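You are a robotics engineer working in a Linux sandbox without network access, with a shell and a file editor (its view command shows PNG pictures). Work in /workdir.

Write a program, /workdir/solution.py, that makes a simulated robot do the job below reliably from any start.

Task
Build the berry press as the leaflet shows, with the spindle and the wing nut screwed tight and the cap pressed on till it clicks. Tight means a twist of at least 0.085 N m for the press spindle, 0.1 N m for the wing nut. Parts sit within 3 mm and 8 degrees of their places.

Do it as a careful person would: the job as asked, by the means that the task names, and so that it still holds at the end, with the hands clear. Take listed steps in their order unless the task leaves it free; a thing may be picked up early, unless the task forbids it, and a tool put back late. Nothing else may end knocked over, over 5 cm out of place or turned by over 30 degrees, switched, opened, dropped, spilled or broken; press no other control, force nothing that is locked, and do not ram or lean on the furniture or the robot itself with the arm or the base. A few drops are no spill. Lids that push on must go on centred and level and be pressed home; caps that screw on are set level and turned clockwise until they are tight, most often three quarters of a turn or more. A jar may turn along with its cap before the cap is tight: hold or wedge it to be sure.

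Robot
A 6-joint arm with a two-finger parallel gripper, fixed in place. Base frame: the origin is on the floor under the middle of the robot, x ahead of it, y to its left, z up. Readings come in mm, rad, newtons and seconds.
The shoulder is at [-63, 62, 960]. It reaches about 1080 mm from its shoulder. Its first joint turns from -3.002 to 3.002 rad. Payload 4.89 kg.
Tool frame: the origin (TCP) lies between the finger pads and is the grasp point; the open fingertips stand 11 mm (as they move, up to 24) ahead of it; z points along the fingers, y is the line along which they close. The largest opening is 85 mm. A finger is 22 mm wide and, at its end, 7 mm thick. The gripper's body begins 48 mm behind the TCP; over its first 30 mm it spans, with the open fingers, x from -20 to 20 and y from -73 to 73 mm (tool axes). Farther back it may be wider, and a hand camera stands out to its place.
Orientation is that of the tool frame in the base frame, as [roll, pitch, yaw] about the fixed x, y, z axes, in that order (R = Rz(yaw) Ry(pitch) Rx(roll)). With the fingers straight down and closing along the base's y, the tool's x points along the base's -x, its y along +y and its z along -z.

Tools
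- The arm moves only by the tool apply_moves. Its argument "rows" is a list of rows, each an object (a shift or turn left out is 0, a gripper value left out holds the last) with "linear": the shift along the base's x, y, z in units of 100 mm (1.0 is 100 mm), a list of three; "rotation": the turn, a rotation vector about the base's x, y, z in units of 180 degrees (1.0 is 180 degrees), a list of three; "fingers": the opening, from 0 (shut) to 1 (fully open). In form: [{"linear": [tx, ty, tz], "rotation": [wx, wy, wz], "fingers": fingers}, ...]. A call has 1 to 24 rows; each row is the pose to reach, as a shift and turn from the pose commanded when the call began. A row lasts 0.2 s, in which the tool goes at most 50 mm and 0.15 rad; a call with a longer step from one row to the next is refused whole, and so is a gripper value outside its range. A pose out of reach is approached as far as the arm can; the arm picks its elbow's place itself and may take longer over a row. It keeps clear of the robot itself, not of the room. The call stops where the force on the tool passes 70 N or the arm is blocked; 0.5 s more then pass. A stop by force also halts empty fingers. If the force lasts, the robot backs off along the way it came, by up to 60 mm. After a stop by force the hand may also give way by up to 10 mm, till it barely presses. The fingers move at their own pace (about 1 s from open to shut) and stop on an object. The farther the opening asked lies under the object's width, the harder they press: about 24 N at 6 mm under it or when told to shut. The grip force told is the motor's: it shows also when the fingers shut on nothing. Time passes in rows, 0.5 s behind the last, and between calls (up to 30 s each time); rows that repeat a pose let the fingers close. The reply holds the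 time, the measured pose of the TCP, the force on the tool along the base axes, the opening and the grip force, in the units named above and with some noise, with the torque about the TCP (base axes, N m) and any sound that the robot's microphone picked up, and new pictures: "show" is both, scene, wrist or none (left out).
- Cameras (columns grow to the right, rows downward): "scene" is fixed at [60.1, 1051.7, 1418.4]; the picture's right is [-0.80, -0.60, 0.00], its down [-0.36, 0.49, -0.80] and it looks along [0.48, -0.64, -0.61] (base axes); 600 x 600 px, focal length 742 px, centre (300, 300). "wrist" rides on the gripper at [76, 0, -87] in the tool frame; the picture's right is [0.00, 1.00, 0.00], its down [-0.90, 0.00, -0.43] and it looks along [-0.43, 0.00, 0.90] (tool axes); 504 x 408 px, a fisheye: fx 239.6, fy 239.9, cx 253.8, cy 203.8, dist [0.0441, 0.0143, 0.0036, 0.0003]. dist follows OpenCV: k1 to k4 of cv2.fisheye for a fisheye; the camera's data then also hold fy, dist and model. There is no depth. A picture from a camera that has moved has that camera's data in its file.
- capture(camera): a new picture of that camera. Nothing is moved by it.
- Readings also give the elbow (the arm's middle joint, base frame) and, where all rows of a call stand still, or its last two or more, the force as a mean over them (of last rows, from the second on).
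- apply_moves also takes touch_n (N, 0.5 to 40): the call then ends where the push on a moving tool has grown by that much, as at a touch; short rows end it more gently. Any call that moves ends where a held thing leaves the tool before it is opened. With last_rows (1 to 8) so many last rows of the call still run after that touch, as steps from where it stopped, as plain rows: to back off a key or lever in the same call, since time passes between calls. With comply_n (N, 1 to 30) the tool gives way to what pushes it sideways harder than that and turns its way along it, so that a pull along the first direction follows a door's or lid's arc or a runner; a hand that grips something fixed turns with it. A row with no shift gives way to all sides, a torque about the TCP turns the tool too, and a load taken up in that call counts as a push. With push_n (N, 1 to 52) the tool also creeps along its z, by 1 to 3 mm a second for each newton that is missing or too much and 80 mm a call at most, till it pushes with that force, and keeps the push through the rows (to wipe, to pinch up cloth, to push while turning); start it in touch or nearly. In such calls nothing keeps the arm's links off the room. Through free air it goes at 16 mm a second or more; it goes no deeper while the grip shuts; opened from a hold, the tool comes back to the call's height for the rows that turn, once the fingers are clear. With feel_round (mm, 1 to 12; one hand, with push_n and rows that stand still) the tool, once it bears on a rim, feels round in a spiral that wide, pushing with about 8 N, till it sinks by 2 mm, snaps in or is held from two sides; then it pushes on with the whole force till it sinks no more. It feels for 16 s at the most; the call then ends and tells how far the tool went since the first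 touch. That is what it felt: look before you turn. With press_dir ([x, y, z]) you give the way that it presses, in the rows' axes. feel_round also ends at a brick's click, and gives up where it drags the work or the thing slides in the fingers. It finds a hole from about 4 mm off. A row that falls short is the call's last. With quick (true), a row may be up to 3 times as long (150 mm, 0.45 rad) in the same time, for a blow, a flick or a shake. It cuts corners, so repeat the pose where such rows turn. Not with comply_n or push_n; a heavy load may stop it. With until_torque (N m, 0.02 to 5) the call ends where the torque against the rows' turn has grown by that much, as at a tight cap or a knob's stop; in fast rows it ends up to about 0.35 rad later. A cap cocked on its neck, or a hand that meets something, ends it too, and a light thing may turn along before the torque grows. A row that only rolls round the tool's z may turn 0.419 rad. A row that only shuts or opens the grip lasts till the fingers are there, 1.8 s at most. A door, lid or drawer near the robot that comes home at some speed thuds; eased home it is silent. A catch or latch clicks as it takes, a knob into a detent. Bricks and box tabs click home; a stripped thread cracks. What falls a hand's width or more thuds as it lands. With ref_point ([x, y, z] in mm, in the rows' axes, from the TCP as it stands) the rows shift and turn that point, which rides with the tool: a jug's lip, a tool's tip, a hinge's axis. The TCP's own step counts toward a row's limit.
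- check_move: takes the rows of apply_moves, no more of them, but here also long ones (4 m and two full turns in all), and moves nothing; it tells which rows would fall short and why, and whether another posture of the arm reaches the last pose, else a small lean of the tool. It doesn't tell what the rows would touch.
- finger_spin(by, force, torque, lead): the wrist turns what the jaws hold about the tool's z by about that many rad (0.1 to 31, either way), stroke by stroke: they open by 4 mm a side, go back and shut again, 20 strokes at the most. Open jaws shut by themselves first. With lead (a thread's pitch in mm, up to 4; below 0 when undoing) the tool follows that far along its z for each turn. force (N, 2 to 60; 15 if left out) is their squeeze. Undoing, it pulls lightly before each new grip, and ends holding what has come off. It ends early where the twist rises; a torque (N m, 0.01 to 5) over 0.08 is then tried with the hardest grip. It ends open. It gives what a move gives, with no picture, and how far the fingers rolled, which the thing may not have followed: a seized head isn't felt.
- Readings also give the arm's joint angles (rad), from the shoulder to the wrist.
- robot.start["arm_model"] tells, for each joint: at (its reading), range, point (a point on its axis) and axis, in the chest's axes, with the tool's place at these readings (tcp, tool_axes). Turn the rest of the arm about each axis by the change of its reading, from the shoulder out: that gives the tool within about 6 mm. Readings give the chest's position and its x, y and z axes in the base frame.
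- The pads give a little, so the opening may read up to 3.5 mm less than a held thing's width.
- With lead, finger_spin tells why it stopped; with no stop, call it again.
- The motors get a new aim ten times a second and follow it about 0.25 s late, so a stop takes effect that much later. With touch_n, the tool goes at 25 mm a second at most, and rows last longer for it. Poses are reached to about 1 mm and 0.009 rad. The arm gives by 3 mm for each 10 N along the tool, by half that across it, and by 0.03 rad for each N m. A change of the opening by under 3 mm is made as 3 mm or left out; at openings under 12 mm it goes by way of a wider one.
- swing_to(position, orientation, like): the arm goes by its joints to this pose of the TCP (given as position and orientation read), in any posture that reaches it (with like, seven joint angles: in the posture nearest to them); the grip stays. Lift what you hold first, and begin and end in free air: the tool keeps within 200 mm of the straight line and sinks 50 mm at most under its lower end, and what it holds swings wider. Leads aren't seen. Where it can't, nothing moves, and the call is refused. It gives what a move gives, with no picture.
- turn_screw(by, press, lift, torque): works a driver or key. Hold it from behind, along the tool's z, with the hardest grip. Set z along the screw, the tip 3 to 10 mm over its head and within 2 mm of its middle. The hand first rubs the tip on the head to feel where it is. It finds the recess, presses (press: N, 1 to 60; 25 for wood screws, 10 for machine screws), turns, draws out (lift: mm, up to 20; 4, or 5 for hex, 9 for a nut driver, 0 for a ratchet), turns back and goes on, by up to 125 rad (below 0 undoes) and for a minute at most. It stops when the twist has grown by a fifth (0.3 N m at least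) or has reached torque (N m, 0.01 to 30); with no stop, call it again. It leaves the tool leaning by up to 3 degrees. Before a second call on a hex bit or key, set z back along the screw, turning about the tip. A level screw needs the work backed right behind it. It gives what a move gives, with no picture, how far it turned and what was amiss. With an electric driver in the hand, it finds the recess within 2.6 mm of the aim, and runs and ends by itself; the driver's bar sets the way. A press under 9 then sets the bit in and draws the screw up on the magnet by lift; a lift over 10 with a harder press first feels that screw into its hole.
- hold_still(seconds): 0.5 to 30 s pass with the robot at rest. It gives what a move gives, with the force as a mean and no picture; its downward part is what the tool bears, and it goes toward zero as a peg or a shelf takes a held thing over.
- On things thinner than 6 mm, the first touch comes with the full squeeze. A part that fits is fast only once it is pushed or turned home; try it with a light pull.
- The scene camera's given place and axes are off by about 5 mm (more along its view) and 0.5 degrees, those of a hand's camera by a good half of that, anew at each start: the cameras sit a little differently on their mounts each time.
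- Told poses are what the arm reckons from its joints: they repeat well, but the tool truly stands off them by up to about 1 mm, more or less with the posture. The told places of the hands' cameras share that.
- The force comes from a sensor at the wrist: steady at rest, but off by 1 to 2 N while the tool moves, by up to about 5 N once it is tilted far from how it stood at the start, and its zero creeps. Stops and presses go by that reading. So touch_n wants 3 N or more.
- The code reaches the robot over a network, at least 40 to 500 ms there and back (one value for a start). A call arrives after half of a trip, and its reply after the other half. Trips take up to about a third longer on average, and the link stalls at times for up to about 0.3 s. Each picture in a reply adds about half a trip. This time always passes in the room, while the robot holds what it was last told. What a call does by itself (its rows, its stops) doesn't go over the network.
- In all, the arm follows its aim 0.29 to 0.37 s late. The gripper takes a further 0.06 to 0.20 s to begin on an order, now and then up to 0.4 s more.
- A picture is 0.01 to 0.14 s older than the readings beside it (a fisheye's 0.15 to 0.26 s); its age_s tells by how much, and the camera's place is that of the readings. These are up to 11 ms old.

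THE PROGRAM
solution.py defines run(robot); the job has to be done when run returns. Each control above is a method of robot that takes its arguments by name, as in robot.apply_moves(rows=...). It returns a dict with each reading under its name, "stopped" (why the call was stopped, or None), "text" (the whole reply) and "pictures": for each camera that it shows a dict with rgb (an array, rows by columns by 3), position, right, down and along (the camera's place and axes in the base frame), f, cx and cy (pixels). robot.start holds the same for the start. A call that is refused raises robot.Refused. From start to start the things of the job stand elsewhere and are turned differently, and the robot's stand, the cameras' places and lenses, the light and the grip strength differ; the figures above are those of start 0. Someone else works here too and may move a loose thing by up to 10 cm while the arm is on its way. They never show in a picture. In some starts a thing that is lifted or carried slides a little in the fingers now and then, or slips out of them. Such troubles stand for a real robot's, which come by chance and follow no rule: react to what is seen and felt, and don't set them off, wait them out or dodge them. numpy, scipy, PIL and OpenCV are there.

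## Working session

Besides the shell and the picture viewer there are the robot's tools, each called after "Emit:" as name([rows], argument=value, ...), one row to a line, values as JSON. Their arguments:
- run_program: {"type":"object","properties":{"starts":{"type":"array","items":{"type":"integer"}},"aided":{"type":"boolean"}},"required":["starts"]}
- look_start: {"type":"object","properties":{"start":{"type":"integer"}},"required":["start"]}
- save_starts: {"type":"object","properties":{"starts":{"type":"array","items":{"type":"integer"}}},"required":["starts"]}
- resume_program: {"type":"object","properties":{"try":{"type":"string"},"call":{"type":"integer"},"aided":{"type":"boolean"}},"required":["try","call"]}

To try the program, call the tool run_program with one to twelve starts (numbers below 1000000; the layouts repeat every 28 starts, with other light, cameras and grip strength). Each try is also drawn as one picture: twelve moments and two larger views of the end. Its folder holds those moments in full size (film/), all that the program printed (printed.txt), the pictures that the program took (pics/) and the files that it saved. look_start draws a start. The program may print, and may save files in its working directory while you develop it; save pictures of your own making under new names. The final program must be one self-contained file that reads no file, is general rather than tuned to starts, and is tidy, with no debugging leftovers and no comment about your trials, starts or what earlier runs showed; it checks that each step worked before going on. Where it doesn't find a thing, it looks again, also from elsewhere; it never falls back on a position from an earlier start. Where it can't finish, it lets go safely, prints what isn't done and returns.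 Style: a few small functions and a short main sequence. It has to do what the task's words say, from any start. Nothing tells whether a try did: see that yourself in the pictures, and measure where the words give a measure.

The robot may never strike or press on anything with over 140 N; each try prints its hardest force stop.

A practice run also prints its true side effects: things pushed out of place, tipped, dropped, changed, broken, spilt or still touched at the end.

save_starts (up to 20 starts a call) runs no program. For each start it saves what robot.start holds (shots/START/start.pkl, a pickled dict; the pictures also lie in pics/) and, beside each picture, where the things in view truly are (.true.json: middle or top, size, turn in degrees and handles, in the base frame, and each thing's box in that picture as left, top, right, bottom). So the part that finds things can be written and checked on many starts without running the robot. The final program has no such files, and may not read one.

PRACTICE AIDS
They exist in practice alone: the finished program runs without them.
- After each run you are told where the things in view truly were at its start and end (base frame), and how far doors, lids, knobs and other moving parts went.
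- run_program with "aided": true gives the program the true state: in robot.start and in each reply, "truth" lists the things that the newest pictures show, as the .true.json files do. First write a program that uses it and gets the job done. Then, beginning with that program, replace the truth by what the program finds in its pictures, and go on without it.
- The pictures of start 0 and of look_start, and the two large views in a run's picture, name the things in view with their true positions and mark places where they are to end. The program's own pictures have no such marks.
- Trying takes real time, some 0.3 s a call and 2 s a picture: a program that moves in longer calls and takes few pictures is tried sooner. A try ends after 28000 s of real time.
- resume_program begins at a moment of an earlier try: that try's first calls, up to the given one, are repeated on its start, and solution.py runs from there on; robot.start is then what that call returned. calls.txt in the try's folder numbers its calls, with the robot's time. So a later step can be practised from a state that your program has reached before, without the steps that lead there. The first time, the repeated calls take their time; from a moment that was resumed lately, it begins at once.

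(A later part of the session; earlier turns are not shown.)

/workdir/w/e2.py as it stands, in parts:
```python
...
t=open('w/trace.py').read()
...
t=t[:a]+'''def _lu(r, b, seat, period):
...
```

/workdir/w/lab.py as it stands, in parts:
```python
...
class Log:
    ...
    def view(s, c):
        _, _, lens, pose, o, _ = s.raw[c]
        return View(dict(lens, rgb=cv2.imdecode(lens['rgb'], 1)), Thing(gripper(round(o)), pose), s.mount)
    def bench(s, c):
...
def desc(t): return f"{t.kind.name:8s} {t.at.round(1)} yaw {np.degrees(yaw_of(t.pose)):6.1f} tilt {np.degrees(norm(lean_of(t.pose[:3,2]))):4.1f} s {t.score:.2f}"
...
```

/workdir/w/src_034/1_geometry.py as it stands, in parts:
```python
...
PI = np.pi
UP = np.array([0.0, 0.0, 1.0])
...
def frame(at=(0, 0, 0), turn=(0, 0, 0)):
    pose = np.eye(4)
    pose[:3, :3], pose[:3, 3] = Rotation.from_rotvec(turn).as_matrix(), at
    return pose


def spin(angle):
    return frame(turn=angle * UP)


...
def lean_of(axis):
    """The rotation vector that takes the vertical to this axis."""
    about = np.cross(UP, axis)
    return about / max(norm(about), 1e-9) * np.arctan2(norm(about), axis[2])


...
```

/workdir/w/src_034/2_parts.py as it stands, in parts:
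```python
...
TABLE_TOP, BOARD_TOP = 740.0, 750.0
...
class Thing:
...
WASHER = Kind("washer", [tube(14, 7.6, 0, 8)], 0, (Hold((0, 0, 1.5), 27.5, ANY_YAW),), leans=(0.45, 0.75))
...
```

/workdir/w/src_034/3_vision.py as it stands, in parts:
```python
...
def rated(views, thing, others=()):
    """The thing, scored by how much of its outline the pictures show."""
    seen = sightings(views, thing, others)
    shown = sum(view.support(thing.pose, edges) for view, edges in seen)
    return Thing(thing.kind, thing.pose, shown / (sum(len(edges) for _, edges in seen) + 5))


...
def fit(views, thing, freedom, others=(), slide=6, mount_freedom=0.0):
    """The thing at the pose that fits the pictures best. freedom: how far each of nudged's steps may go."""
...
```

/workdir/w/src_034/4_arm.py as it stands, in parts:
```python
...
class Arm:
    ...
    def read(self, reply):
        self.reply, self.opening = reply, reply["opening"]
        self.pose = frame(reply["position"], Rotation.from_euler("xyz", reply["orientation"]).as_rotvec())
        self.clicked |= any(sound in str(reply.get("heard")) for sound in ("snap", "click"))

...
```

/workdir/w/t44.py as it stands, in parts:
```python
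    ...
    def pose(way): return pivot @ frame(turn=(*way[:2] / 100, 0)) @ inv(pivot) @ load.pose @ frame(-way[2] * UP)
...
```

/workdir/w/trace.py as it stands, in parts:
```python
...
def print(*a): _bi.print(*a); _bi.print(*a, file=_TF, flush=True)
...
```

View /workdir/w/a.png

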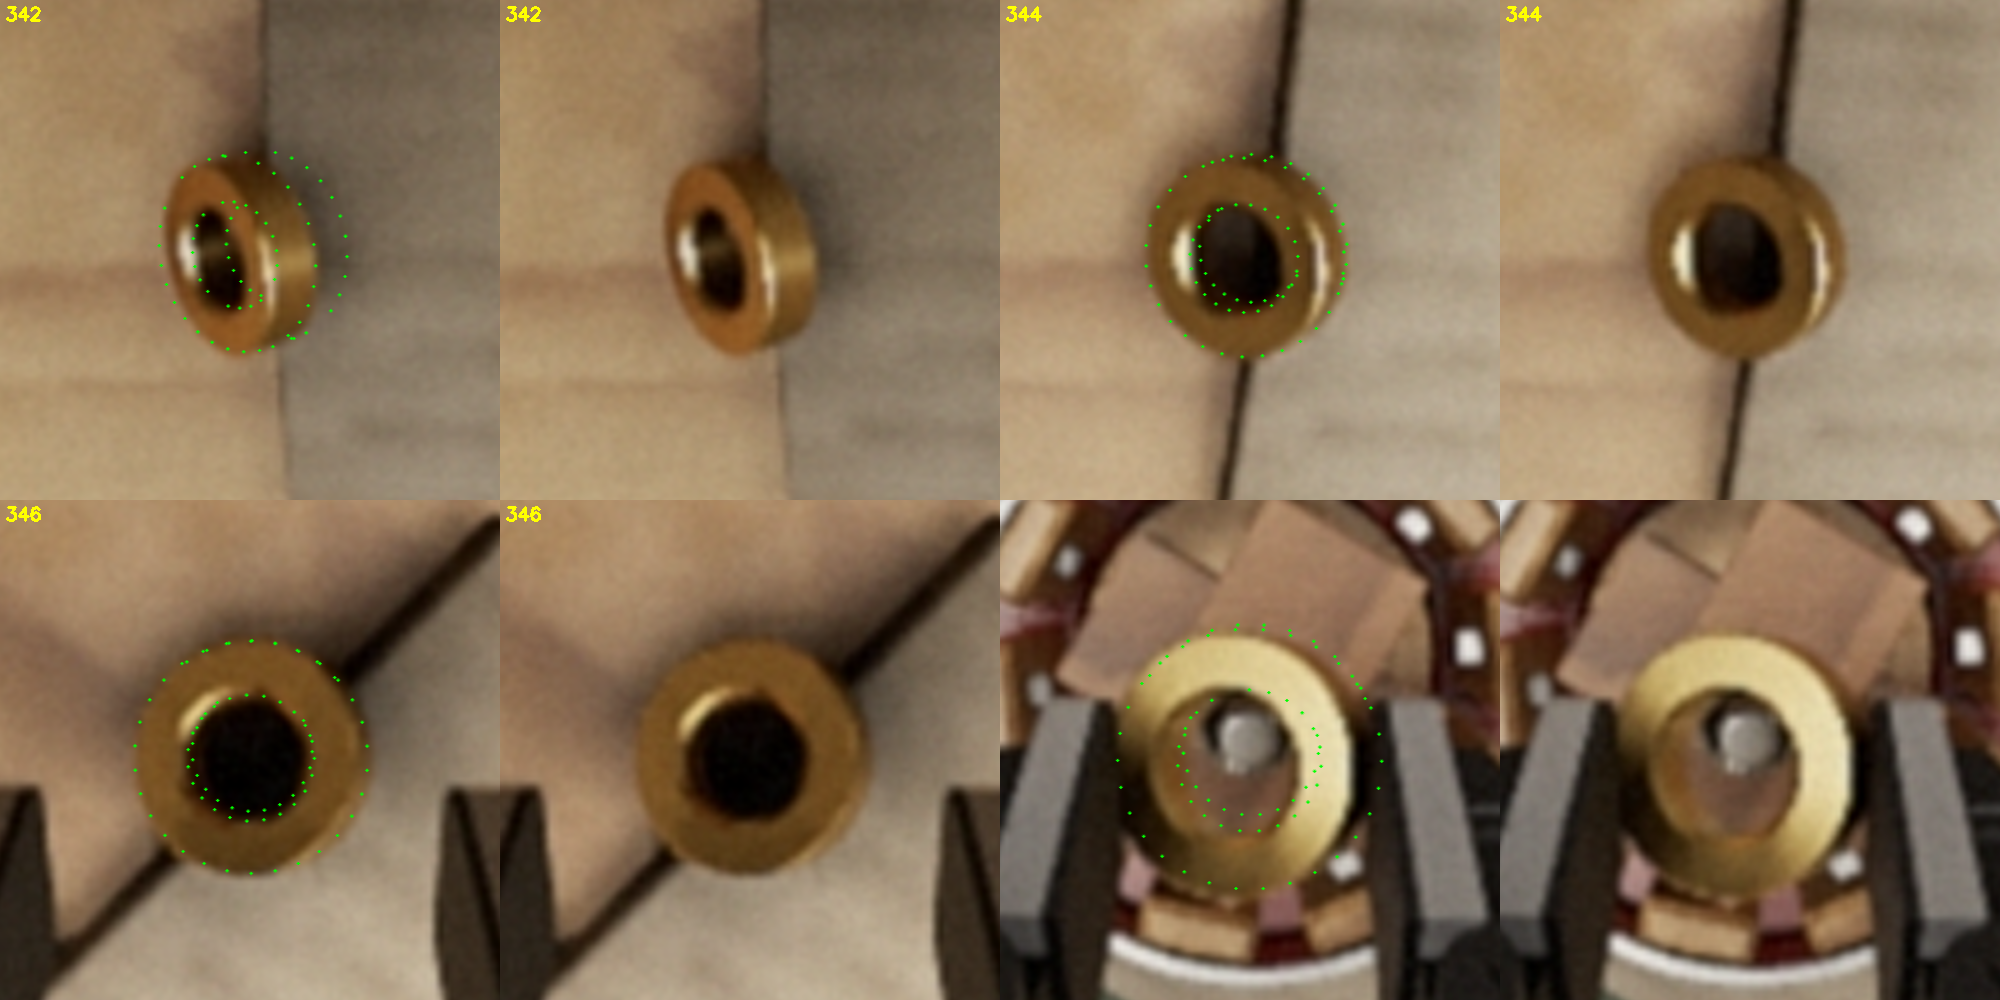

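```bash
cd /workdir/w && cat > t71.py <<'E'
exec(open('/workdir/w/lab.py').read())
L=Log('034_start179'); ims=[]
b=L.bench(342); w=[t for t in b.loose if t.kind is WASHER][0]; print('guess',desc(w))
views=[L.view(342),L.view(344)]
level=frame(w.at,w.heading*UP)
for lean in (0.45,0.75,0.9):
  for k in range(8):
    s=Thing(WASHER, level @ spin(k * PI / 4) @ frame((0, 0, TABLE_TOP + 6 - level[2, 3]), (lean, 0, 0)))
    f=fit(views,s,(5,5,4,12,12,0),[],8)
    print(lean,k,np.degrees(lean_of(s.pose[:3,2])),'->',desc(f),np.degrees(lean_of(f.pose[:3,2])),[round(rated([v],f).score,2) for v in views])
E
python3 t71.py; grep -h "measure True washer" ../runs/0{25,27,31,33,34}_*/trace.txt | awk '{print}' | grep -v "tilt 0.0" | cut -c1-170
```

```text
guess washer   [423.8 150.  746.1] yaw  -46.9 tilt 24.1 s 1.00
0.45 0 [ 16.99 -19.39   0.  ] -> washer   [424.4 146.3 748.7] yaw  -47.3 tilt 21.6 s 0.29 [  9.22 -19.5    0.  ] [np.float64(0.2), np.float64(0.37)]
0.45 1 [25.73 -1.7   0.  ] -> washer   [424.4 148.4 742.5] yaw   -4.4 tilt 23.9 s 0.27 [23.85  1.17 -0.  ] [np.float64(0.17), np.float64(0.34)]
0.45 2 [19.39 16.99 -0.  ] -> washer   [423.8 148.3 742.5] yaw   43.7 tilt 23.7 s 0.24 [22.78  6.41 -0.  ] [np.float64(0.13), np.float64(0.33)]
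0.45 3 [ 1.7  25.73 -0.  ] -> washer   [421.2 147.7 742.8] yaw   86.7 tilt 33.4 s 0.08 [ 4.2  33.13 -0.  ] [np.float64(0.06), np.float64(0.09)]
0.45 4 [-16.99  19.39   0.  ] -> washer   [423.5 146.4 742.5] yaw  130.1 tilt 19.3 s 0.12 [-15.84  11.06   0.  ] [np.float64(0.05), np.float64(0.19)]
0.45 5 [-25.73   1.7    0.  ] -> washer   [424.3 146.1 741.4] yaw  176.9 tilt 23.4 s 0.11 [-23.01   4.27   0.  ] [np.float64(0.06), np.float64(0.16)]
0.45 6 [-19.39 -16.99   0.  ] -> washer   [425.  146.2 746.1] yaw -140.3 tilt 28.6 s 0.20 [-16.81 -23.1    0.  ] [np.float64(0.1), np.float64(0.29)]
0.45 7 [ -1.7  -25.73   0.  ] -> washer   [424.6 145.2 749.4] yaw  -94.5 tilt 24.3 s 0.28 [  1.22 -24.23   0.  ] [np.float64(0.16), np.float64(0.38)]
0.75 0 [ 28.32 -32.32   0.  ] -> washer   [427.  149.8 742.8] yaw  -53.3 tilt 35.7 s 0.21 [ 30.03 -19.36   0.  ] [np.float64(0.09), np.float64(0.3)]
0.75 1 [42.88 -2.83  0.  ] -> washer   [423.4 149.3 747.8] yaw   -5.5 tilt 45.4 s 0.44 [45.41  0.57 -0.  ] [np.float64(0.41), np.float64(0.43)]
0.75 2 [32.32 28.32 -0.  ] -> washer   [423.1 147.  746. ] yaw   42.9 tilt 43.2 s 0.19 [34.64 25.75 -0.  ] [np.float64(0.13), np.float64(0.23)]
0.75 3 [ 2.83 42.88 -0.  ] -> washer   [420.2 147.8 741.8] yaw   87.1 tilt 41.8 s 0.04 [ 4.53 41.55 -0.  ] [np.float64(0.01), np.float64(0.07)]
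0.75 4 [-28.32  32.32   0.  ] -> washer   [424.  147.  743.1] yaw  131.0 tilt 46.8 s 0.00 [-31.21  34.91   0.  ] [np.float64(-0.02), np.float64(0.03)]
0.75 5 [-42.88   2.83   0.  ] -> washer   [423.8 145.3 745. ] yaw  178.3 tilt 42.3 s 0.11 [-41.68   6.99   0.  ] [np.float64(0.09), np.float64(0.13)]
0.75 6 [-32.32 -28.32   0.  ] -> washer   [424.2 147.3 745.2] yaw -140.3 tilt 47.2 s 0.11 [-33.46 -33.27   0.  ] [np.float64(0.08), np.float64(0.14)]
0.75 7 [ -2.83 -42.88   0.  ] -> washer   [426.3 147.4 742.5] yaw  -91.9 tilt 41.3 s 0.12 [ -6.63 -40.73   0.  ] [np.float64(0.07), np.float64(0.17)]
0.9 0 [ 33.99 -38.78   0.  ] -> washer   [425.1 148.3 748.7] yaw  -51.0 tilt 46.5 s 0.21 [ 33.17 -32.57   0.  ] [np.float64(0.12), np.float64(0.27)]
0.9 1 [51.45 -3.39  0.  ] -> washer   [423.5 149.4 747.5] yaw   -6.2 tilt 46.1 s 0.44 [46.05  0.79 -0.  ] [np.float64(0.43), np.float64(0.43)]
0.9 2 [38.78 33.99 -0.  ] -> washer   [418.8 145.8 757.4] yaw   46.4 tilt 53.3 s 0.11 [44.66 29.12 -0.  ] [np.float64(0.08), np.float64(0.12)]
0.9 3 [ 3.39 51.45 -0.  ] -> washer   [425.8 146.5 744.1] yaw   83.1 tilt 68.4 s 0.08 [ 0.62 68.37 -0.  ] [np.float64(-0.02), np.float64(0.17)]
0.9 4 [-33.99  38.78   0.  ] -> washer   [421.3 151.  752.9] yaw  129.7 tilt 49.0 s 0.04 [-34.01  35.22   0.  ] [np.float64(0.04), np.float64(0.03)]
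0.9 5 [-51.45   3.39   0.  ] -> washer   [421.4 146.4 751.1] yaw  176.9 tilt 56.5 s 0.08 [-56.32   4.7    0.  ] [np.float64(0.14), np.float64(0.0)]
0.9 6 [-38.78 -33.99   0.  ] -> washer   [423.6 147.1 747.2] yaw -140.5 tilt 52.1 s 0.11 [-37.41 -36.24   0.  ] [np.float64(0.09), np.float64(0.12)]
0.9 7 [ -3.39 -51.45   0.  ] -> washer   [426.2 147.4 743.2] yaw  -93.3 tilt 51.0 s 0.09 [ -4.09 -50.84   0.  ] [np.float64(0.06), np.float64(0.12)]
[ 785.2 c337] measure True washer [557.7 146.6 746.1] yaw -2.6 tilt 32.8 s 0.42 d[ 0.5 -0.1  0.7] r[-0.7 -2.4 -1.1] [0.43, 0.39]
[ 882.9 c342] measure True washer [524.7 193.7 745.7] yaw 0.0 tilt 26.6 s 0.49 d[ 0.7 -0.3 -0.3] r[ 0.8 -1.6  0.5] [0.44, 0.51]
[ 984.3 c340] measure True washer [421.9 146.3 752.4] yaw -43.5 tilt 26.2 s 0.33 d[-1.  -0.3  7.3] r[  5.4 -25.4 -84.9] [0.25, 0.39]
[1023.5 c358] measure True washer [424.1 139.5 745.2] yaw -2.6 tilt 21.7 s 0.40 d[-1.1  2.3  5.2] r[21.4  3.2 -0.7] [0.38, 0.39]
[ 878.8 c351] measure True washer [380.4 244.8 748.5] yaw -89.3 tilt 38.4 s 0.51 d[-0.1 -0.5  1.1] r[-4.9 -1.2  1.1] [0.51, 0.47]
[ 843.6 c340] measure True washer [466.6 200.9 747.3] yaw -1.1 tilt 33.8 s 0.45 d[-0.1 -0.1  0.9] r[-1.7  1.  -0.8] [0.46, 0.41]
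[ 899.6 c341] measure True washer [558.3 145.  746.1] yaw 0.4 tilt 28.1 s 0.45 d[0.7 0.4 0.6] r[ 2.4 -2.8  1.4] [0.42, 0.44]
[ 894.9 c354] measure True washer [524.8 193.8 744.8] yaw -0.9 tilt 26.9 s 0.46 d[ 0.9 -1.1 -0.6] r[ 0.5 -1.5 -0.2] [0.46, 0.43]
[ 927.9 c344] measure True washer [557.2 146.  747.1] yaw 51.2 tilt 32.0 s 0.43 d[ 0.4 -0.7  0.7] r[-4.4 -7.2  5. ] [0.41, 0.43]
[ 847.3 c344] measure True washer [424.2 148.8 745. ] yaw -47.5 tilt 22.6 s 0.32 d[ 1.2 -0.8 -0.7] r[-2.3  1.6 -1. ] [0.24, 0.37]
```

```bash
cd /workdir && ls runs | sed 's/_.*//' | uniq -c | tail -16; for f in runs/0{22,23,25,26,27,29,31,33,34}_*/trace.txt; do grep -H -B3 -A3 "'push_n': 10" $f | grep -v "^--" | cut -c6-230; done | head -150
```

```text
      6 019
      6 020
      6 021
      3 022
     12 023
      6 024
     12 025
      6 026
     12 027
      8 028
      9 029
      1 030
      6 031
     12 032
      2 033
     12 034
023_start29/trace.txt-[ 226.7 c84]   feel 0.0  [-0.1  0. ] F [-0.2, -0.5, 1.4] o 36.3
023_start29/trace.txt-[ 235.6 c88]   stayed pan True d[-0.5 -0.1  0. ] r[0.  0.  0.1] s 0.59
023_start29/trace.txt-[ 243.2 c90]   feel 16.4 touch [0.3 0.3] F [-1.2, 0.0, 0.7] o 22.1
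023_start29/trace.txt:[ 245.9 c91]    call apply_moves {'push_n': 10, 'press_dir': [0, 0, -1]} stopped: None heard: None [434.2, 597.3, 855.9] F [-1.8, -2.0, 9.9] T [0.07, -0.07, 0.03] o 22.1 []
023_start29/trace.txt-[ 257.8 c97]   SITS stave True d[-0.4 -0.1 -0.5] r[ 0.3  0.2 -0.3] s 0.48
023_start29/trace.txt-[ 265.1 c101] measure True 0.40 stave [434.8 854.4 749.7] yaw 179.4 tilt 0.0 s 0.40 d[-0.1 -0.3 -0.3] r[ 0.   0.  -0.1] [0.3, 0.41]
023_start29/trace.txt-[ 265.1 c101]   grip w 22 yaw 89 lean 23 gap 10.0 | yaw 72 lean 23 gap 8.1 |
023_start29/trace.txt-[ 313.6 c123]   feel 0.2  [ 0.  -0.1] F [-0.2, 0.4, 1.0] o 36.3
023_start29/trace.txt-[ 323.2 c127]   stayed pan True d[-0.2 -0.3  0. ] r[0.  0.  0.1] s 0.44
023_start29/trace.txt-[ 330.7 c129]   feel 16.5 touch [-0.2  0.3] F [0.1, 0.9, -0.1] o 22.1
023_start29/trace.txt:[ 333.4 c130]    call apply_moves {'push_n': 10, 'press_dir': [0, 0, -1]} stopped: None heard: None [351.9, 628.8, 855.5] F [-2.2, -0.3, 9.4] T [-0.06, -0.01, 0.02] o 22.1 []
023_start29/trace.txt-[ 345.9 c136]   SITS stave True d[-0.   0.3 -0.8] r[0.1 0.1 0.1] s 0.38
023_start29/trace.txt-[ 352.8 c140] measure True 0.45 stave [434.7 809.3 750. ] yaw -0.3 tilt 0.0 s 0.45 d[ 0.2 -0.1 -0. ] r[ 0.   0.  -0.7] [0.38, 0.42]
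023_start29/trace.txt-[ 352.8 c140]   grip w 9 yaw -0 lean 11 gap 10.0 | yaw 126 lean 11 gap 10.0 |
023_start29/trace.txt-[ 361.8 c143]   feel -0.3  [ 0.  -0.4] F [-0.5, 0.2, 0.9] o 23.5
023_start29/trace.txt-[ 373.2 c148]   stayed pan True d[ 0.4 -0.2  0. ] r[0. 0. 0.] s 0.47
023_start29/trace.txt-[ 380.9 c150]   feel 16.6 touch [ 0.1 -0. ] F [0.2, 0.5, 0.5] o 8.8
023_start29/trace.txt:[ 383.6 c151]    call apply_moves {'push_n': 10, 'press_dir': [0, 0, -1]} stopped: None heard: None [358.5, 564.9, 855.3] F [-0.9, -0.5, 8.1] T [-0.14, 0.03, 0.01] o 8.8 []
023_start29/trace.txt-[ 395.9 c157]   SITS stave True d[-0.2 -0.  -0.2] r[ 0.1 -0.  -0.9] s 0.34
023_start29/trace.txt-[ 403.0 c161] measure True 0.38 stave [374.7 809.2 749.9] yaw -0.5 tilt 0.0 s 0.38 d[ 0.  -0.1 -0.1] r[ 0.   0.  -2.1] [0.24, 0.43]
023_start29/trace.txt-[ 403.0 c161]   grip w 9 yaw -0 lean 0 gap 10.0 | yaw 54 lean 0 gap 5.9 |
023_start29/trace.txt-[ 540.8 c221]   feel -0.3  [-0.1  0.1] F [0.3, 0.5, 1.4] o 22.9
023_start29/trace.txt-[ 549.6 c225]   stayed pan True d[ 0.4 -0.3  0. ] r[0. 0. 0.] s 0.41
023_start29/trace.txt-[ 557.2 c227]   feel 16.7 touch [0.2 0. ] F [-0.2, 0.8, 0.9] o 8.8
023_start29/trace.txt:[ 559.9 c228]    call apply_moves {'push_n': 10, 'press_dir': [0, 0, -1]} stopped: None heard: None [346.6, 597.3, 853.5] F [-1.2, -0.4, 10.5] T [-0.26, 0.03, -0.01] o 8.8 []
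023_start29/trace.txt-[ 571.0 c234]   SITS stave True d[ 0.2 -0.1 -0.2] r[ 0.1 -0.5 -0.6] s 0.47
023_start29/trace.txt-[ 577.8 c238] measure True 0.37 stave [374.9 719.3 749.9] yaw -0.2 tilt 0.0 s 0.37 d[0.3 0.2 0.1] r[ 0.   0.  -0.7] [0.37, 0.34]
023_start29/trace.txt-[ 577.8 c238]   grip w 9 yaw -0 lean 0 gap 10.0 | yaw -18 lean 0 gap 5.9 |
023_start29/trace.txt-[1262.6 c479]   feel 1.0  [0.7 0.1] F [-1.2, 0.5, 0.6] o 35.7
023_start29/trace.txt-[1270.0 c483]   stayed pan True d[ 0.7 -1.   0. ] r[ 0.   0.  -0.2] s 0.34
023_start29/trace.txt-[1274.6 c485]   feel 9.0 touch [-0.3  0.2] F [-1.3, 0.2, 0.9] o 21.6
023_start29/trace.txt:[1277.2 c486]    call apply_moves {'push_n': 10, 'press_dir': [0, 0, -1]} stopped: None heard: None [395.0, 597.6, 934.3] F [-1.9, -0.5, 6.5] T [-0.11, -0.18, 0.02] o 21.6 []
023_start29/trace.txt-[1287.2 c491]   feel 5.1 touch [0.  0.1] F [-0.9, 1.1, 1.7] o 0.0
023_start29/trace.txt-[1289.9 c492]    call apply_moves {'push_n': 15} stopped: None heard: None [394.9, 597.6, 948.0] F [-2.5, -1.4, 14.9] T [-0.16, -0.1, 0.02] o 0.0 []
023_start29/trace.txt-[1292.7 c493]    call apply_moves {'push_n': 30} stopped: None heard: snap [394.9, 597.2, 947.1] F [-5.1, -4.1, 30.9] T [-0.29, -0.05, 0.02] o 0.0 []
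023_start33/trace.txt-[ 263.2 c116]   feel -0.4  [-0.4  0.2] F [-0.1, 0.0, 0.1] o 23.6
023_start33/trace.txt-[ 270.1 c120]   stayed pan True d[-0.1  0.1  0. ] r[0.  0.  0.1] s 0.36
023_start33/trace.txt-[ 276.9 c122]   feel 17.6 touch [0.4 0.1] F [-0.1, -0.2, -1.9] o 8.8
023_start33/trace.txt:[ 279.4 c123]    call apply_moves {'push_n': 10, 'press_dir': [0, 0, -1]} stopped: None heard: None [521.9, 371.9, 853.7] F [-1.9, -1.0, 9.4] T [-0.04, 0.05, 0.0] o 8.8 []
023_start33/trace.txt-[ 288.8 c129]   SITS stave True d[ 0.3  0.4 -0.6] r[-0.2  0.4  0.1] s 0.34
023_start33/trace.txt-[ 295.4 c133] measure True 0.34 stave [424.8 659.9 750. ] yaw -0.0 tilt 0.0 s 0.34 d[ 0.3 -0.1  0.2] r[ 0.   0.  -1.4] [0.31, 0.34]
023_start33/trace.txt-[ 295.4 c133]   grip w 9 yaw -0 lean 0 gap 10.0 | yaw 113 lean 0 gap 5.9 |
023_start33/trace.txt-[ 855.0 c337]   feel -0.3  [-0.3 -0. ] F [0.3, -0.8, -1.2] o 42.4
023_start33/trace.txt-[ 862.0 c341]   stayed pan True d[0.2 0.4 0. ] r[0.  0.  0.1] s 0.38
023_start33/trace.txt-[ 868.4 c343]   feel 5.8 touch [0.4 0.4] F [0.2, -0.5, 0.1] o 28.1
023_start33/trace.txt:[ 870.9 c344]    call apply_moves {'push_n': 10, 'press_dir': [0, 0, -1]} stopped: None heard: None [518.3, 420.2, 890.9] F [-1.1, -1.5, 8.4] T [0.04, 0.18, 0.01] o 28.1 []
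023_start33/trace.txt-[ 881.3 c350]   SITS block True d[ 0.4 -0.2  0.7] r[-0.7 -0.3  0.2] s 0.40
023_start33/trace.txt-[ 888.1 c354] measure True 0.67 washer [499.8 164.8 749.9] yaw -0.0 tilt 0.0 s 0.67 d[ 0.1 -0.3 -0. ] r[0. 0. 0.] [0.65, 0.65]
023_start33/trace.txt-[ 888.1 c354]   grip w 27.5 yaw -0 lean 0 gap 2.8 | yaw 17 lean 0 gap 2.9 |
023_start34/trace.txt-[ 138.7 c59]   feel -0.4  [ 0.5 -0.1] F [0.9, 0.2, 1.0] o 35.9
023_start34/trace.txt-[ 147.4 c63]   stayed pan True d[-0.2  0.4  0. ] r[ 0.  0. -0.] s 0.60
023_start34/trace.txt-[ 154.2 c65]   feel 16.7 touch [ 0.1 -0.2] F [-2.6, 0.8, 0.0] o 22.0
023_start34/trace.txt:[ 156.6 c66]    call apply_moves {'push_n': 10, 'press_dir': [0, 0, -1]} stopped: None heard: None [576.7, 549.9, 854.8] F [-3.8, 1.3, 10.8] T [-0.24, -0.41, -0.12] o 22.0 []
023_start34/trace.txt-[ 166.1 c72]   SITS stave True d[ 0.5 -0.3 -0.2] r[ 0.1 -0.1  0.5] s 0.42
023_start34/trace.txt-[ 172.1 c76] measure True 0.40 stave [535.  805.7 750.2] yaw 179.6 tilt 0.0 s 0.40 d[0.3 0.  0. ] r[0.  0.  0.4] [0.34, 0.39]
023_start34/trace.txt-[ 172.1 c76]   grip w 22 yaw 90 lean 23 gap 10.0 | yaw 80 lean 23 gap 8.1 |
023_start34/trace.txt-[ 213.8 c98]   feel 0.2  [0.5 0.2] F [0.4, -0.4, 0.6] o 36.5
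023_start34/trace.txt-[ 223.9 c103]   stayed pan True d[ 0.  -0.2  0. ] r[0.  0.  0.1] s 0.46
023_start34/trace.txt-[ 230.5 c105]   feel 17.9 touch [ 0.5 -0.2] F [-1.6, 0.9, -0.5] o 22.0
023_start34/trace.txt:[ 232.9 c106]    call apply_moves {'push_n': 10, 'press_dir': [0, 0, -1]} stopped: None heard: None [491.9, 568.3, 869.6] F [-3.0, -0.8, 10.0] T [-0.18, -0.2, 0.0] o 22.0 []
023_start34/trace.txt-[ 234.1 c107]   feel 17.5 touch [0. 0.] F [-2.0, 1.3, 0.8] o 22.0
023_start34/trace.txt:[ 237.3 c108]    call apply_moves {'push_n': 10, 'press_dir': [0, 0, -1], 'feel_round': 4} stopped: stopped in row 8: it sank and bears again, or is held from two sides; the commanded pose is now the mea
023_start34/trace.txt-[ 247.7 c114]   SITS stave True d[-0.   0.2 -0.9] r[ 0.1 -0.1 -0.1] s 0.41
023_start34/trace.txt-[ 253.3 c118] measure True 0.42 stave [535.1 760.5 750.2] yaw 179.8 tilt 0.0 s 0.42 d[ 0.2 -0.2  0.2] r[0.  0.  0.3] [0.34, 0.4]
023_start34/trace.txt-[ 253.3 c118]   grip w 9 yaw -0 lean 11 gap 10.0 | yaw -46 lean 11 gap 10.0 |
023_start34/trace.txt-[ 260.9 c121]   feel -0.2  [-0.1 -0.2] F [-1.2, 0.2, -0.5] o 22.8
023_start34/trace.txt-[ 267.4 c125]   stayed pan True d[0.3 0.3 0. ] r[0.  0.  0.1] s 0.48
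023_start34/trace.txt-[ 274.1 c127]   feel 16.8 touch [0.2 0.3] F [-1.4, 0.6, -0.5] o 9.1
023_start34/trace.txt:[ 276.5 c128]    call apply_moves {'push_n': 10, 'press_dir': [0, 0, -1]} stopped: None heard: None [500.3, 513.5, 862.8] F [-2.2, 0.2, -1.2] T [-0.07, -0.33, 0.0] o 9.1 []
023_start34/trace.txt-[ 286.8 c134]   SITS stave True d[0.4 0.2 0.4] r[ 0.5 -0.1  0. ] s 0.42
023_start34/trace.txt-[ 292.8 c138] measure True 0.38 stave [475.  760.6 750. ] yaw -0.2 tilt 0.0 s 0.38 d[-0.2 -0.   0.1] r[ 0.   0.  -1.2] [0.23, 0.37]
023_start34/trace.txt-[ 292.8 c138]   grip w 9 yaw -0 lean 0 gap 10.0 | yaw 62 lean 0 gap 5.9 |
023_start34/trace.txt-[ 375.5 c179]   feel 0.6  [ 0.4 -0.5] F [-0.1, -0.2, 0.1] o 22.8
023_start34/trace.txt-[ 381.5 c183]   stayed pan True d[-0.2 -0.3  0. ] r[ 0.  0. -0.] s 0.45
023_start34/trace.txt-[ 388.2 c185]   feel 16.3 touch [-0.3  0.1] F [0.5, -0.3, -0.9] o 8.7
023_start34/trace.txt:[ 390.8 c186]    call apply_moves {'push_n': 10, 'press_dir': [0, 0, -1]} stopped: None heard: None [516.9, 587.6, 854.1] F [-2.3, -1.6, 9.8] T [-0.12, 0.06, -0.01] o 8.7 []
023_start34/trace.txt-[ 399.5 c192]   SITS stave True d[-0.5  0.1 -0.1] r[-0.2  0.2  0.1] s 0.43
023_start34/trace.txt-[ 404.6 c196] measure True 0.33 stave [535.2 670.5 750. ] yaw -179.9 tilt 0.0 s 0.33 d[-0.   0.2 -0. ] r[0.  0.  0.1] [0.31, 0.4]
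023_start34/trace.txt-[ 404.6 c196]   grip w 9 yaw 0 lean 0 gap 10.0 | yaw 98 lean 0 gap 5.9 |
023_start34/trace.txt-[ 411.7 c199]   feel 0.0  [ 0.  -0.2] F [-0.3, -0.3, 0.2] o 23.2
023_start34/trace.txt-[ 419.2 c203]   stayed pan True d[0.3 0.2 0. ] r[ 0.  0. -0.] s 0.41
023_start34/trace.txt-[ 425.9 c205]   feel 17.0 touch [0.3 0.2] F [-0.1, -0.2, 0.3] o 8.7
023_start34/trace.txt:[ 428.3 c206]    call apply_moves {'push_n': 10, 'press_dir': [0, 0, -1]} stopped: None heard: None [490.5, 537.0, 867.7] F [-2.1, -2.0, 10.5] T [0.0, 0.12, 0.02] o 8.7 []
023_start34/trace.txt-[ 430.0 c207]   feel 2.8 touch [-0.5  0. ] F [0.0, 0.2, 0.2] o 8.7
023_start34/trace.txt-[ 439.9 c213]   SITS stave True d[-0.   0.2 -0.6] r[0.  0.8 0.2] s 0.51
023_start34/trace.txt-[ 445.3 c217] measure True 0.39 stave [475.2 670.5 750. ] yaw 179.8 tilt 0.0 s 0.39 d[-0.1  0.5 -0.1] r[0.  0.  0.8] [0.29, 0.41]
023_start34/trace.txt-[ 763.2 c303]   feel 0.2  [-0.1 -0.4] F [-0.2, -1.3, 0.2] o 42.0
023_start34/trace.txt-[ 769.6 c307]   stayed pan True d[-0.1  0.7  0. ] r[0. 0. 0.] s 0.34
023_start34/trace.txt-[ 773.8 c309]   feel 55.0 touch [ 0.6 -0.1] F [-0.2, -0.8, 0.6] o 27.9
023_start34/trace.txt:[ 776.3 c310]    call apply_moves {'push_n': 10, 'press_dir': [0, 0, -1]} stopped: None heard: None [538.2, 543.0, 922.5] F [-1.3, -1.7, 0.0] T [0.09, 0.13, -0.01] o 27.9 []
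023_start34/trace.txt-[ 780.3 c311]   feel 2.9 touch [-0.3  0. ] F [-0.5, -0.5, 0.1] o 27.9
023_start34/trace.txt-[ 791.3 c317]   SITS block True d[ 0.3  0.7 -1.2] r[ 0.  -0.2 -0.3] s 0.51
023_start34/trace.txt-[ 797.3 c321] measure True 0.65 block [447.1 385.6 749.8] yaw 28.2 tilt 0.0 s 0.65 d[-0.5 -0.4  0.1] r[ 0.   0.  -0.1] [0.59, 0.67]
023_start34/trace.txt-[ 873.5 c362]   feel -0.5  [0.  0.2] F [0.0, -0.6, 0.0] o 40.5
023_start34/trace.txt-[ 880.5 c366]   stayed pan True d[0.2 0.6 0. ] r[ 0.   0.  -0.2] s 0.36
023_start34/trace.txt-[ 884.8 c368]   feel 8.3 touch [-0.2 -0.4] F [-0.5, -0.3, -1.0] o 26.0
023_start34/trace.txt:[ 887.2 c369]    call apply_moves {'push_n': 10, 'press_dir': [0, 0, -1]} stopped: None heard: None [537.4, 543.5, 920.3] F [-2.0, -1.6, 9.8] T [-0.01, 0.06, -0.02] o 26.0 []
023_start34/trace.txt-[ 892.9 c370]    call apply_moves {'push_n': 5} stopped: None heard: None [537.4, 543.5, 919.6] F [-5.0, -1.1, 4.5] T [-0.01, 0.02, -0.01] o 26.0 []
023_start34/trace.txt-[ 895.2 c371]    call apply_moves {'touch_n': 10.5} stopped: stopped in row 8: the force on the tool changed by as much as was asked; the commanded pose now lies on the row's line, as far along as the to
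023_start34/trace.txt-[1027.5 c443]    call apply_moves {'until_torque': 0.18} stopped: stopped in row 4: the torque grew by the amount asked; the commanded pose is now the measured one heard: None [537.9, 544.1, 911.6] F [-0
023_start35/trace.txt-[ 439.9 c209]   feel 0.1  [ 0.2 -0.4] F [0.3, -0.3, -0.2] o 22.8
023_start35/trace.txt-[ 446.9 c213]   stayed pan True d[0.1 0.  0. ] r[0.  0.  0.1] s 0.43
023_start35/trace.txt-[ 453.2 c215]   feel 17.9 touch [0.3 0.1] F [0.0, 0.6, 0.3] o 8.7
023_start35/trace.txt:[ 455.7 c216]    call apply_moves {'push_n': 10, 'press_dir': [0, 0, -1]} stopped: None heard: None [488.5, 507.7, 855.0] F [-2.8, -2.2, 15.8] T [-0.11, 0.14, 0.04] o 8.7 []
023_start35/trace.txt-[ 465.3 c222]   SITS stave True d[ 0.3 -0.1  0.8] r[-0.2  0.2  0.7] s 0.48
023_start35/trace.txt-[ 469.7 c226] measure True 0.37 stave [436.7 619.3 749.9] yaw -0.3 tilt 0.0 s 0.37 d[ 0.1  0.1 -0.2] r[ 0.   0.  -0.9] [0.34, 0.37]
023_start35/trace.txt-[ 469.7 c226]   grip w 9 yaw -0 lean 0 gap 10.0 | yaw -27 lean 0 gap 5.9 |
023_start37/trace.txt-[ 202.2 c84]   feel 0.4  [ 0.3 -0.4] F [0.1, -1.2, -0.4] o 36.4
023_start37/trace.txt-[ 210.5 c88]   stayed pan True d[0.2 0.5 0. ] r[0. 0. 0.] s 0.43
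023_start37/trace.txt-[ 217.1 c90]   feel 17.8 touch [0.4 0.1] F [0.3, -0.8, -1.0] o 22.0
023_start37/trace.txt:[ 219.5 c91]    call apply_moves {'push_n': 10, 'press_dir': [0, 0, -1]} stopped: None heard: None [325.6, 596.1, 856.1] F [-0.5, -1.8, 10.2] T [0.06, -0.19, -0.01] o 22.0 []
023_start37/trace.txt-[ 230.1 c97]   SITS stave True d[ 0.2 -0.1  0.2] r[-0.3 -0.1  0.3] s 0.37
023_start37/trace.txt-[ 236.2 c101] measure True 0.42 stave [434.7 854.3 749.9] yaw 179.9 tilt 0.0 s 0.42 d[ 0.1  0.1 -0.1] r[0.  0.  0.2] [0.27, 0.43]
023_start37/trace.txt-[ 236.2 c101]   grip w 22 yaw 90 lean 23 gap 10.0 | yaw 66 lean 23 gap 10.0 |
023_start40/trace.txt-[ 187.1 c80]   feel 0.3  [ 0.4 -0.5] F [0.1, -0.4, 0.4] o 23.2
023_start40/trace.txt-[ 193.7 c84]   stayed pan True d[-0.6  0.2  0. ] r[0.  0.  0.1] s 0.43
023_start40/trace.txt-[ 200.5 c86]   feel 16.9 touch [0.2 0.2] F [0.9, -0.2, -1.0] o 9.2
023_start40/trace.txt:[ 202.9 c87]    call apply_moves {'push_n': 10, 'press_dir': [0, 0, -1]} stopped: None heard: None [639.5, 512.8, 856.2] F [0.2, -1.3, 10.4] T [-0.1, 0.23, 0.01] o 9.2 []
023_start40/trace.txt-[ 213.0 c93]   SITS stave True d[-0.1 -0.6  0.1] r[0.2 0.3 0.1] s 0.25
023_start40/trace.txt-[ 219.2 c97] measure True 0.30 stave [474.7 756.  749.9] yaw 179.6 tilt 0.0 s 0.30 d[-0.1 -0.1 -0.1] r[0.  0.  0.7] [0.26, 0.32]
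023_start40/trace.txt-[ 219.2 c97]   grip w 9 yaw -0 lean 0 gap 10.0 | yaw 36 lean 0 gap 10.0 |
023_start40/trace.txt-[ 227.1 c100]   feel 0.2  [ 0.2 -0.1] F [0.4, -0.4, 0.4] o 23.6
023_start40/trace.txt-[ 233.5 c104]   stayed pan True d[-0.2 -0.2  0. ] r[0.  0.  0.2] s 0.40
023_start40/trace.txt-[ 240.2 c106]   feel 16.4 touch [0.1 0.1] F [0.0, -0.7, 0.3] o 8.8
023_start40/trace.txt:[ 242.6 c107]    call apply_moves {'push_n': 10, 'press_dir': [0, 0, -1]} stopped: None heard: None [586.3, 510.3, 853.6] F [-0.7, -1.8, 10.7] T [0.04, 0.12, 0.02] o 8.8 []
023_start40/trace.txt-[ 251.1 c113]   SITS stave True d[ 0.2 -0.1  0.1] r[-0.  -0.  -0.4] s 0.39
023_start40/trace.txt-[ 256.6 c117] measure True 0.28 stave [534.6 711.2 749.9] yaw 179.6 tilt 0.0 s 0.28 d[ 0.1 -0.1 -0. ] r[0.  0.  0.8] [0.27, 0.36]
023_start40/trace.txt-[ 256.6 c117]   grip w 9 yaw -0 lean 0 gap 10.0 | yaw 108 lean 0 gap 10.0 |
023_start40/trace.txt-[ 264.2 c120]   feel -0.1  [0.5 0.4] F [0.5, -0.8, 0.1] o 22.8
023_start40/trace.txt-[ 274.2 c125]   stayed pan True d[-0.1  0.1  0. ] r[0.  0.  0.1] s 0.38
023_start40/trace.txt-[ 280.9 c127]   feel 17.3 touch [0.1 0. ] F [0.2, -1.3, 0.4] o 8.8
023_start40/trace.txt:[ 283.3 c128]    call apply_moves {'push_n': 10, 'press_dir': [0, 0, -1]} stopped: None heard: None [568.8, 456.5, 853.8] F [-1.3, -1.1, 10.5] T [-0.04, 0.09, 0.0] o 8.8 []
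023_start40/trace.txt-[ 294.2 c134]   SITS stave True d[-0.2  0.2  0.3] r[-0.  -0.1 -0.3] s 0.33
023_start40/trace.txt-[ 300.5 c138] measure True 0.28 stave [474.6 711.2 749.9] yaw -0.1 tilt 0.0 s 0.28 d[-0.   0.1 -0.1] r[0.  0.  0.2] [0.25, 0.34]
023_start40/trace.txt-[ 300.5 c138]   grip w 9 yaw -0 lean 0 gap 10.0 | yaw 36 lean 0 gap 5.9 |
023_start40/trace.txt-[ 308.1 c141]   feel -0.2  [-0.2 -0.2] F [0.7, -0.5, 0.0] o 23.2
023_start40/trace.txt-[ 315.2 c145]   stayed pan True d[-0.1 -0.   0. ] r[0.  0.  0.1] s 0.34
023_start40/trace.txt-[ 322.1 c147]   feel 17.4 touch [0.  0.5] F [0.1, -0.8, 0.2] o 8.8
023_start40/trace.txt:[ 324.5 c148]    call apply_moves {'push_n': 10, 'press_dir': [0, 0, -1]} stopped: None heard: None [642.8, 432.1, 867.6] F [-1.5, -1.9, 10.3] T [0.03, 0.17, 0.04] o 8.8 []
023_start40/trace.txt-[ 325.7 c149]   feel 16.6 touch [ 0.1 -0.3] F [0.3, -1.0, -0.1] o 8.8
023_start40/trace.txt:[ 343.9 c150]    call apply_moves {'push_n': 10, 'press_dir': [0, 0, -1], 'feel_round': 4} stopped: None heard: None [639.5, 429.1, 852.7] F [11.0, 4.8, 7.2] T [0.26, -0.35, -0.09] o 9.2 []
023_start40/trace.txt-[ 353.0 c156]   SITS stave True d[ 0.2 -0.4  0.2] r[-0.2  0.2 -0.2] s 0.37
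023_start40/trace.txt-[ 358.7 c160] measure True 0.27 stave [534.9 666.3 749.9] yaw 179.8 tilt 0.0 s 0.27 d[-0.1 -0.1 -0. ] r[0.  0.  0.2] [0.27, 0.3]
023_start40/trace.txt-[ 358.7 c160]   grip w 9 yaw -0 lean 0 gap 10.0 | yaw 108 lean 0 gap 5.9 |
023_start40/trace.txt-[ 441.4 c201]   feel -0.4  [-0.1 -0.4] F [0.1, -0.5, 0.3] o 23.2
023_start40/trace.txt-[ 448.0 c205]   stayed pan True d[0.  0.2 0. ] r[0.  0.  0.1] s 0.39
023_start40/trace.txt-[ 454.7 c207]   feel 17.0 touch [0.4 0.5] F [0.2, -0.7, 0.1] o 8.8
023_start40/trace.txt:[ 457.1 c208]    call apply_moves {'push_n': 10, 'press_dir': [0, 0, -1]} stopped: None heard: None [568.6, 485.7, 853.6] F [-1.8, -2.0, 8.8] T [0.06, 0.09, 0.03] o 8.8 []
023_start40/trace.txt-[ 466.6 c214]   SITS stave True d[-0.2 -0.5 -0.2] r[-0.8  0.1  0.9] s 0.50
023_start40/trace.txt-[ 471.8 c218] measure True 0.30 stave [474.6 621.1 749.9] yaw -0.4 tilt 0.0 s 0.30 d[-0.2 -0.1  0. ] r[ 0.   0.  -1.1] [0.28, 0.31]grep: runs/022_*/trace.txt: No such file or directory
```

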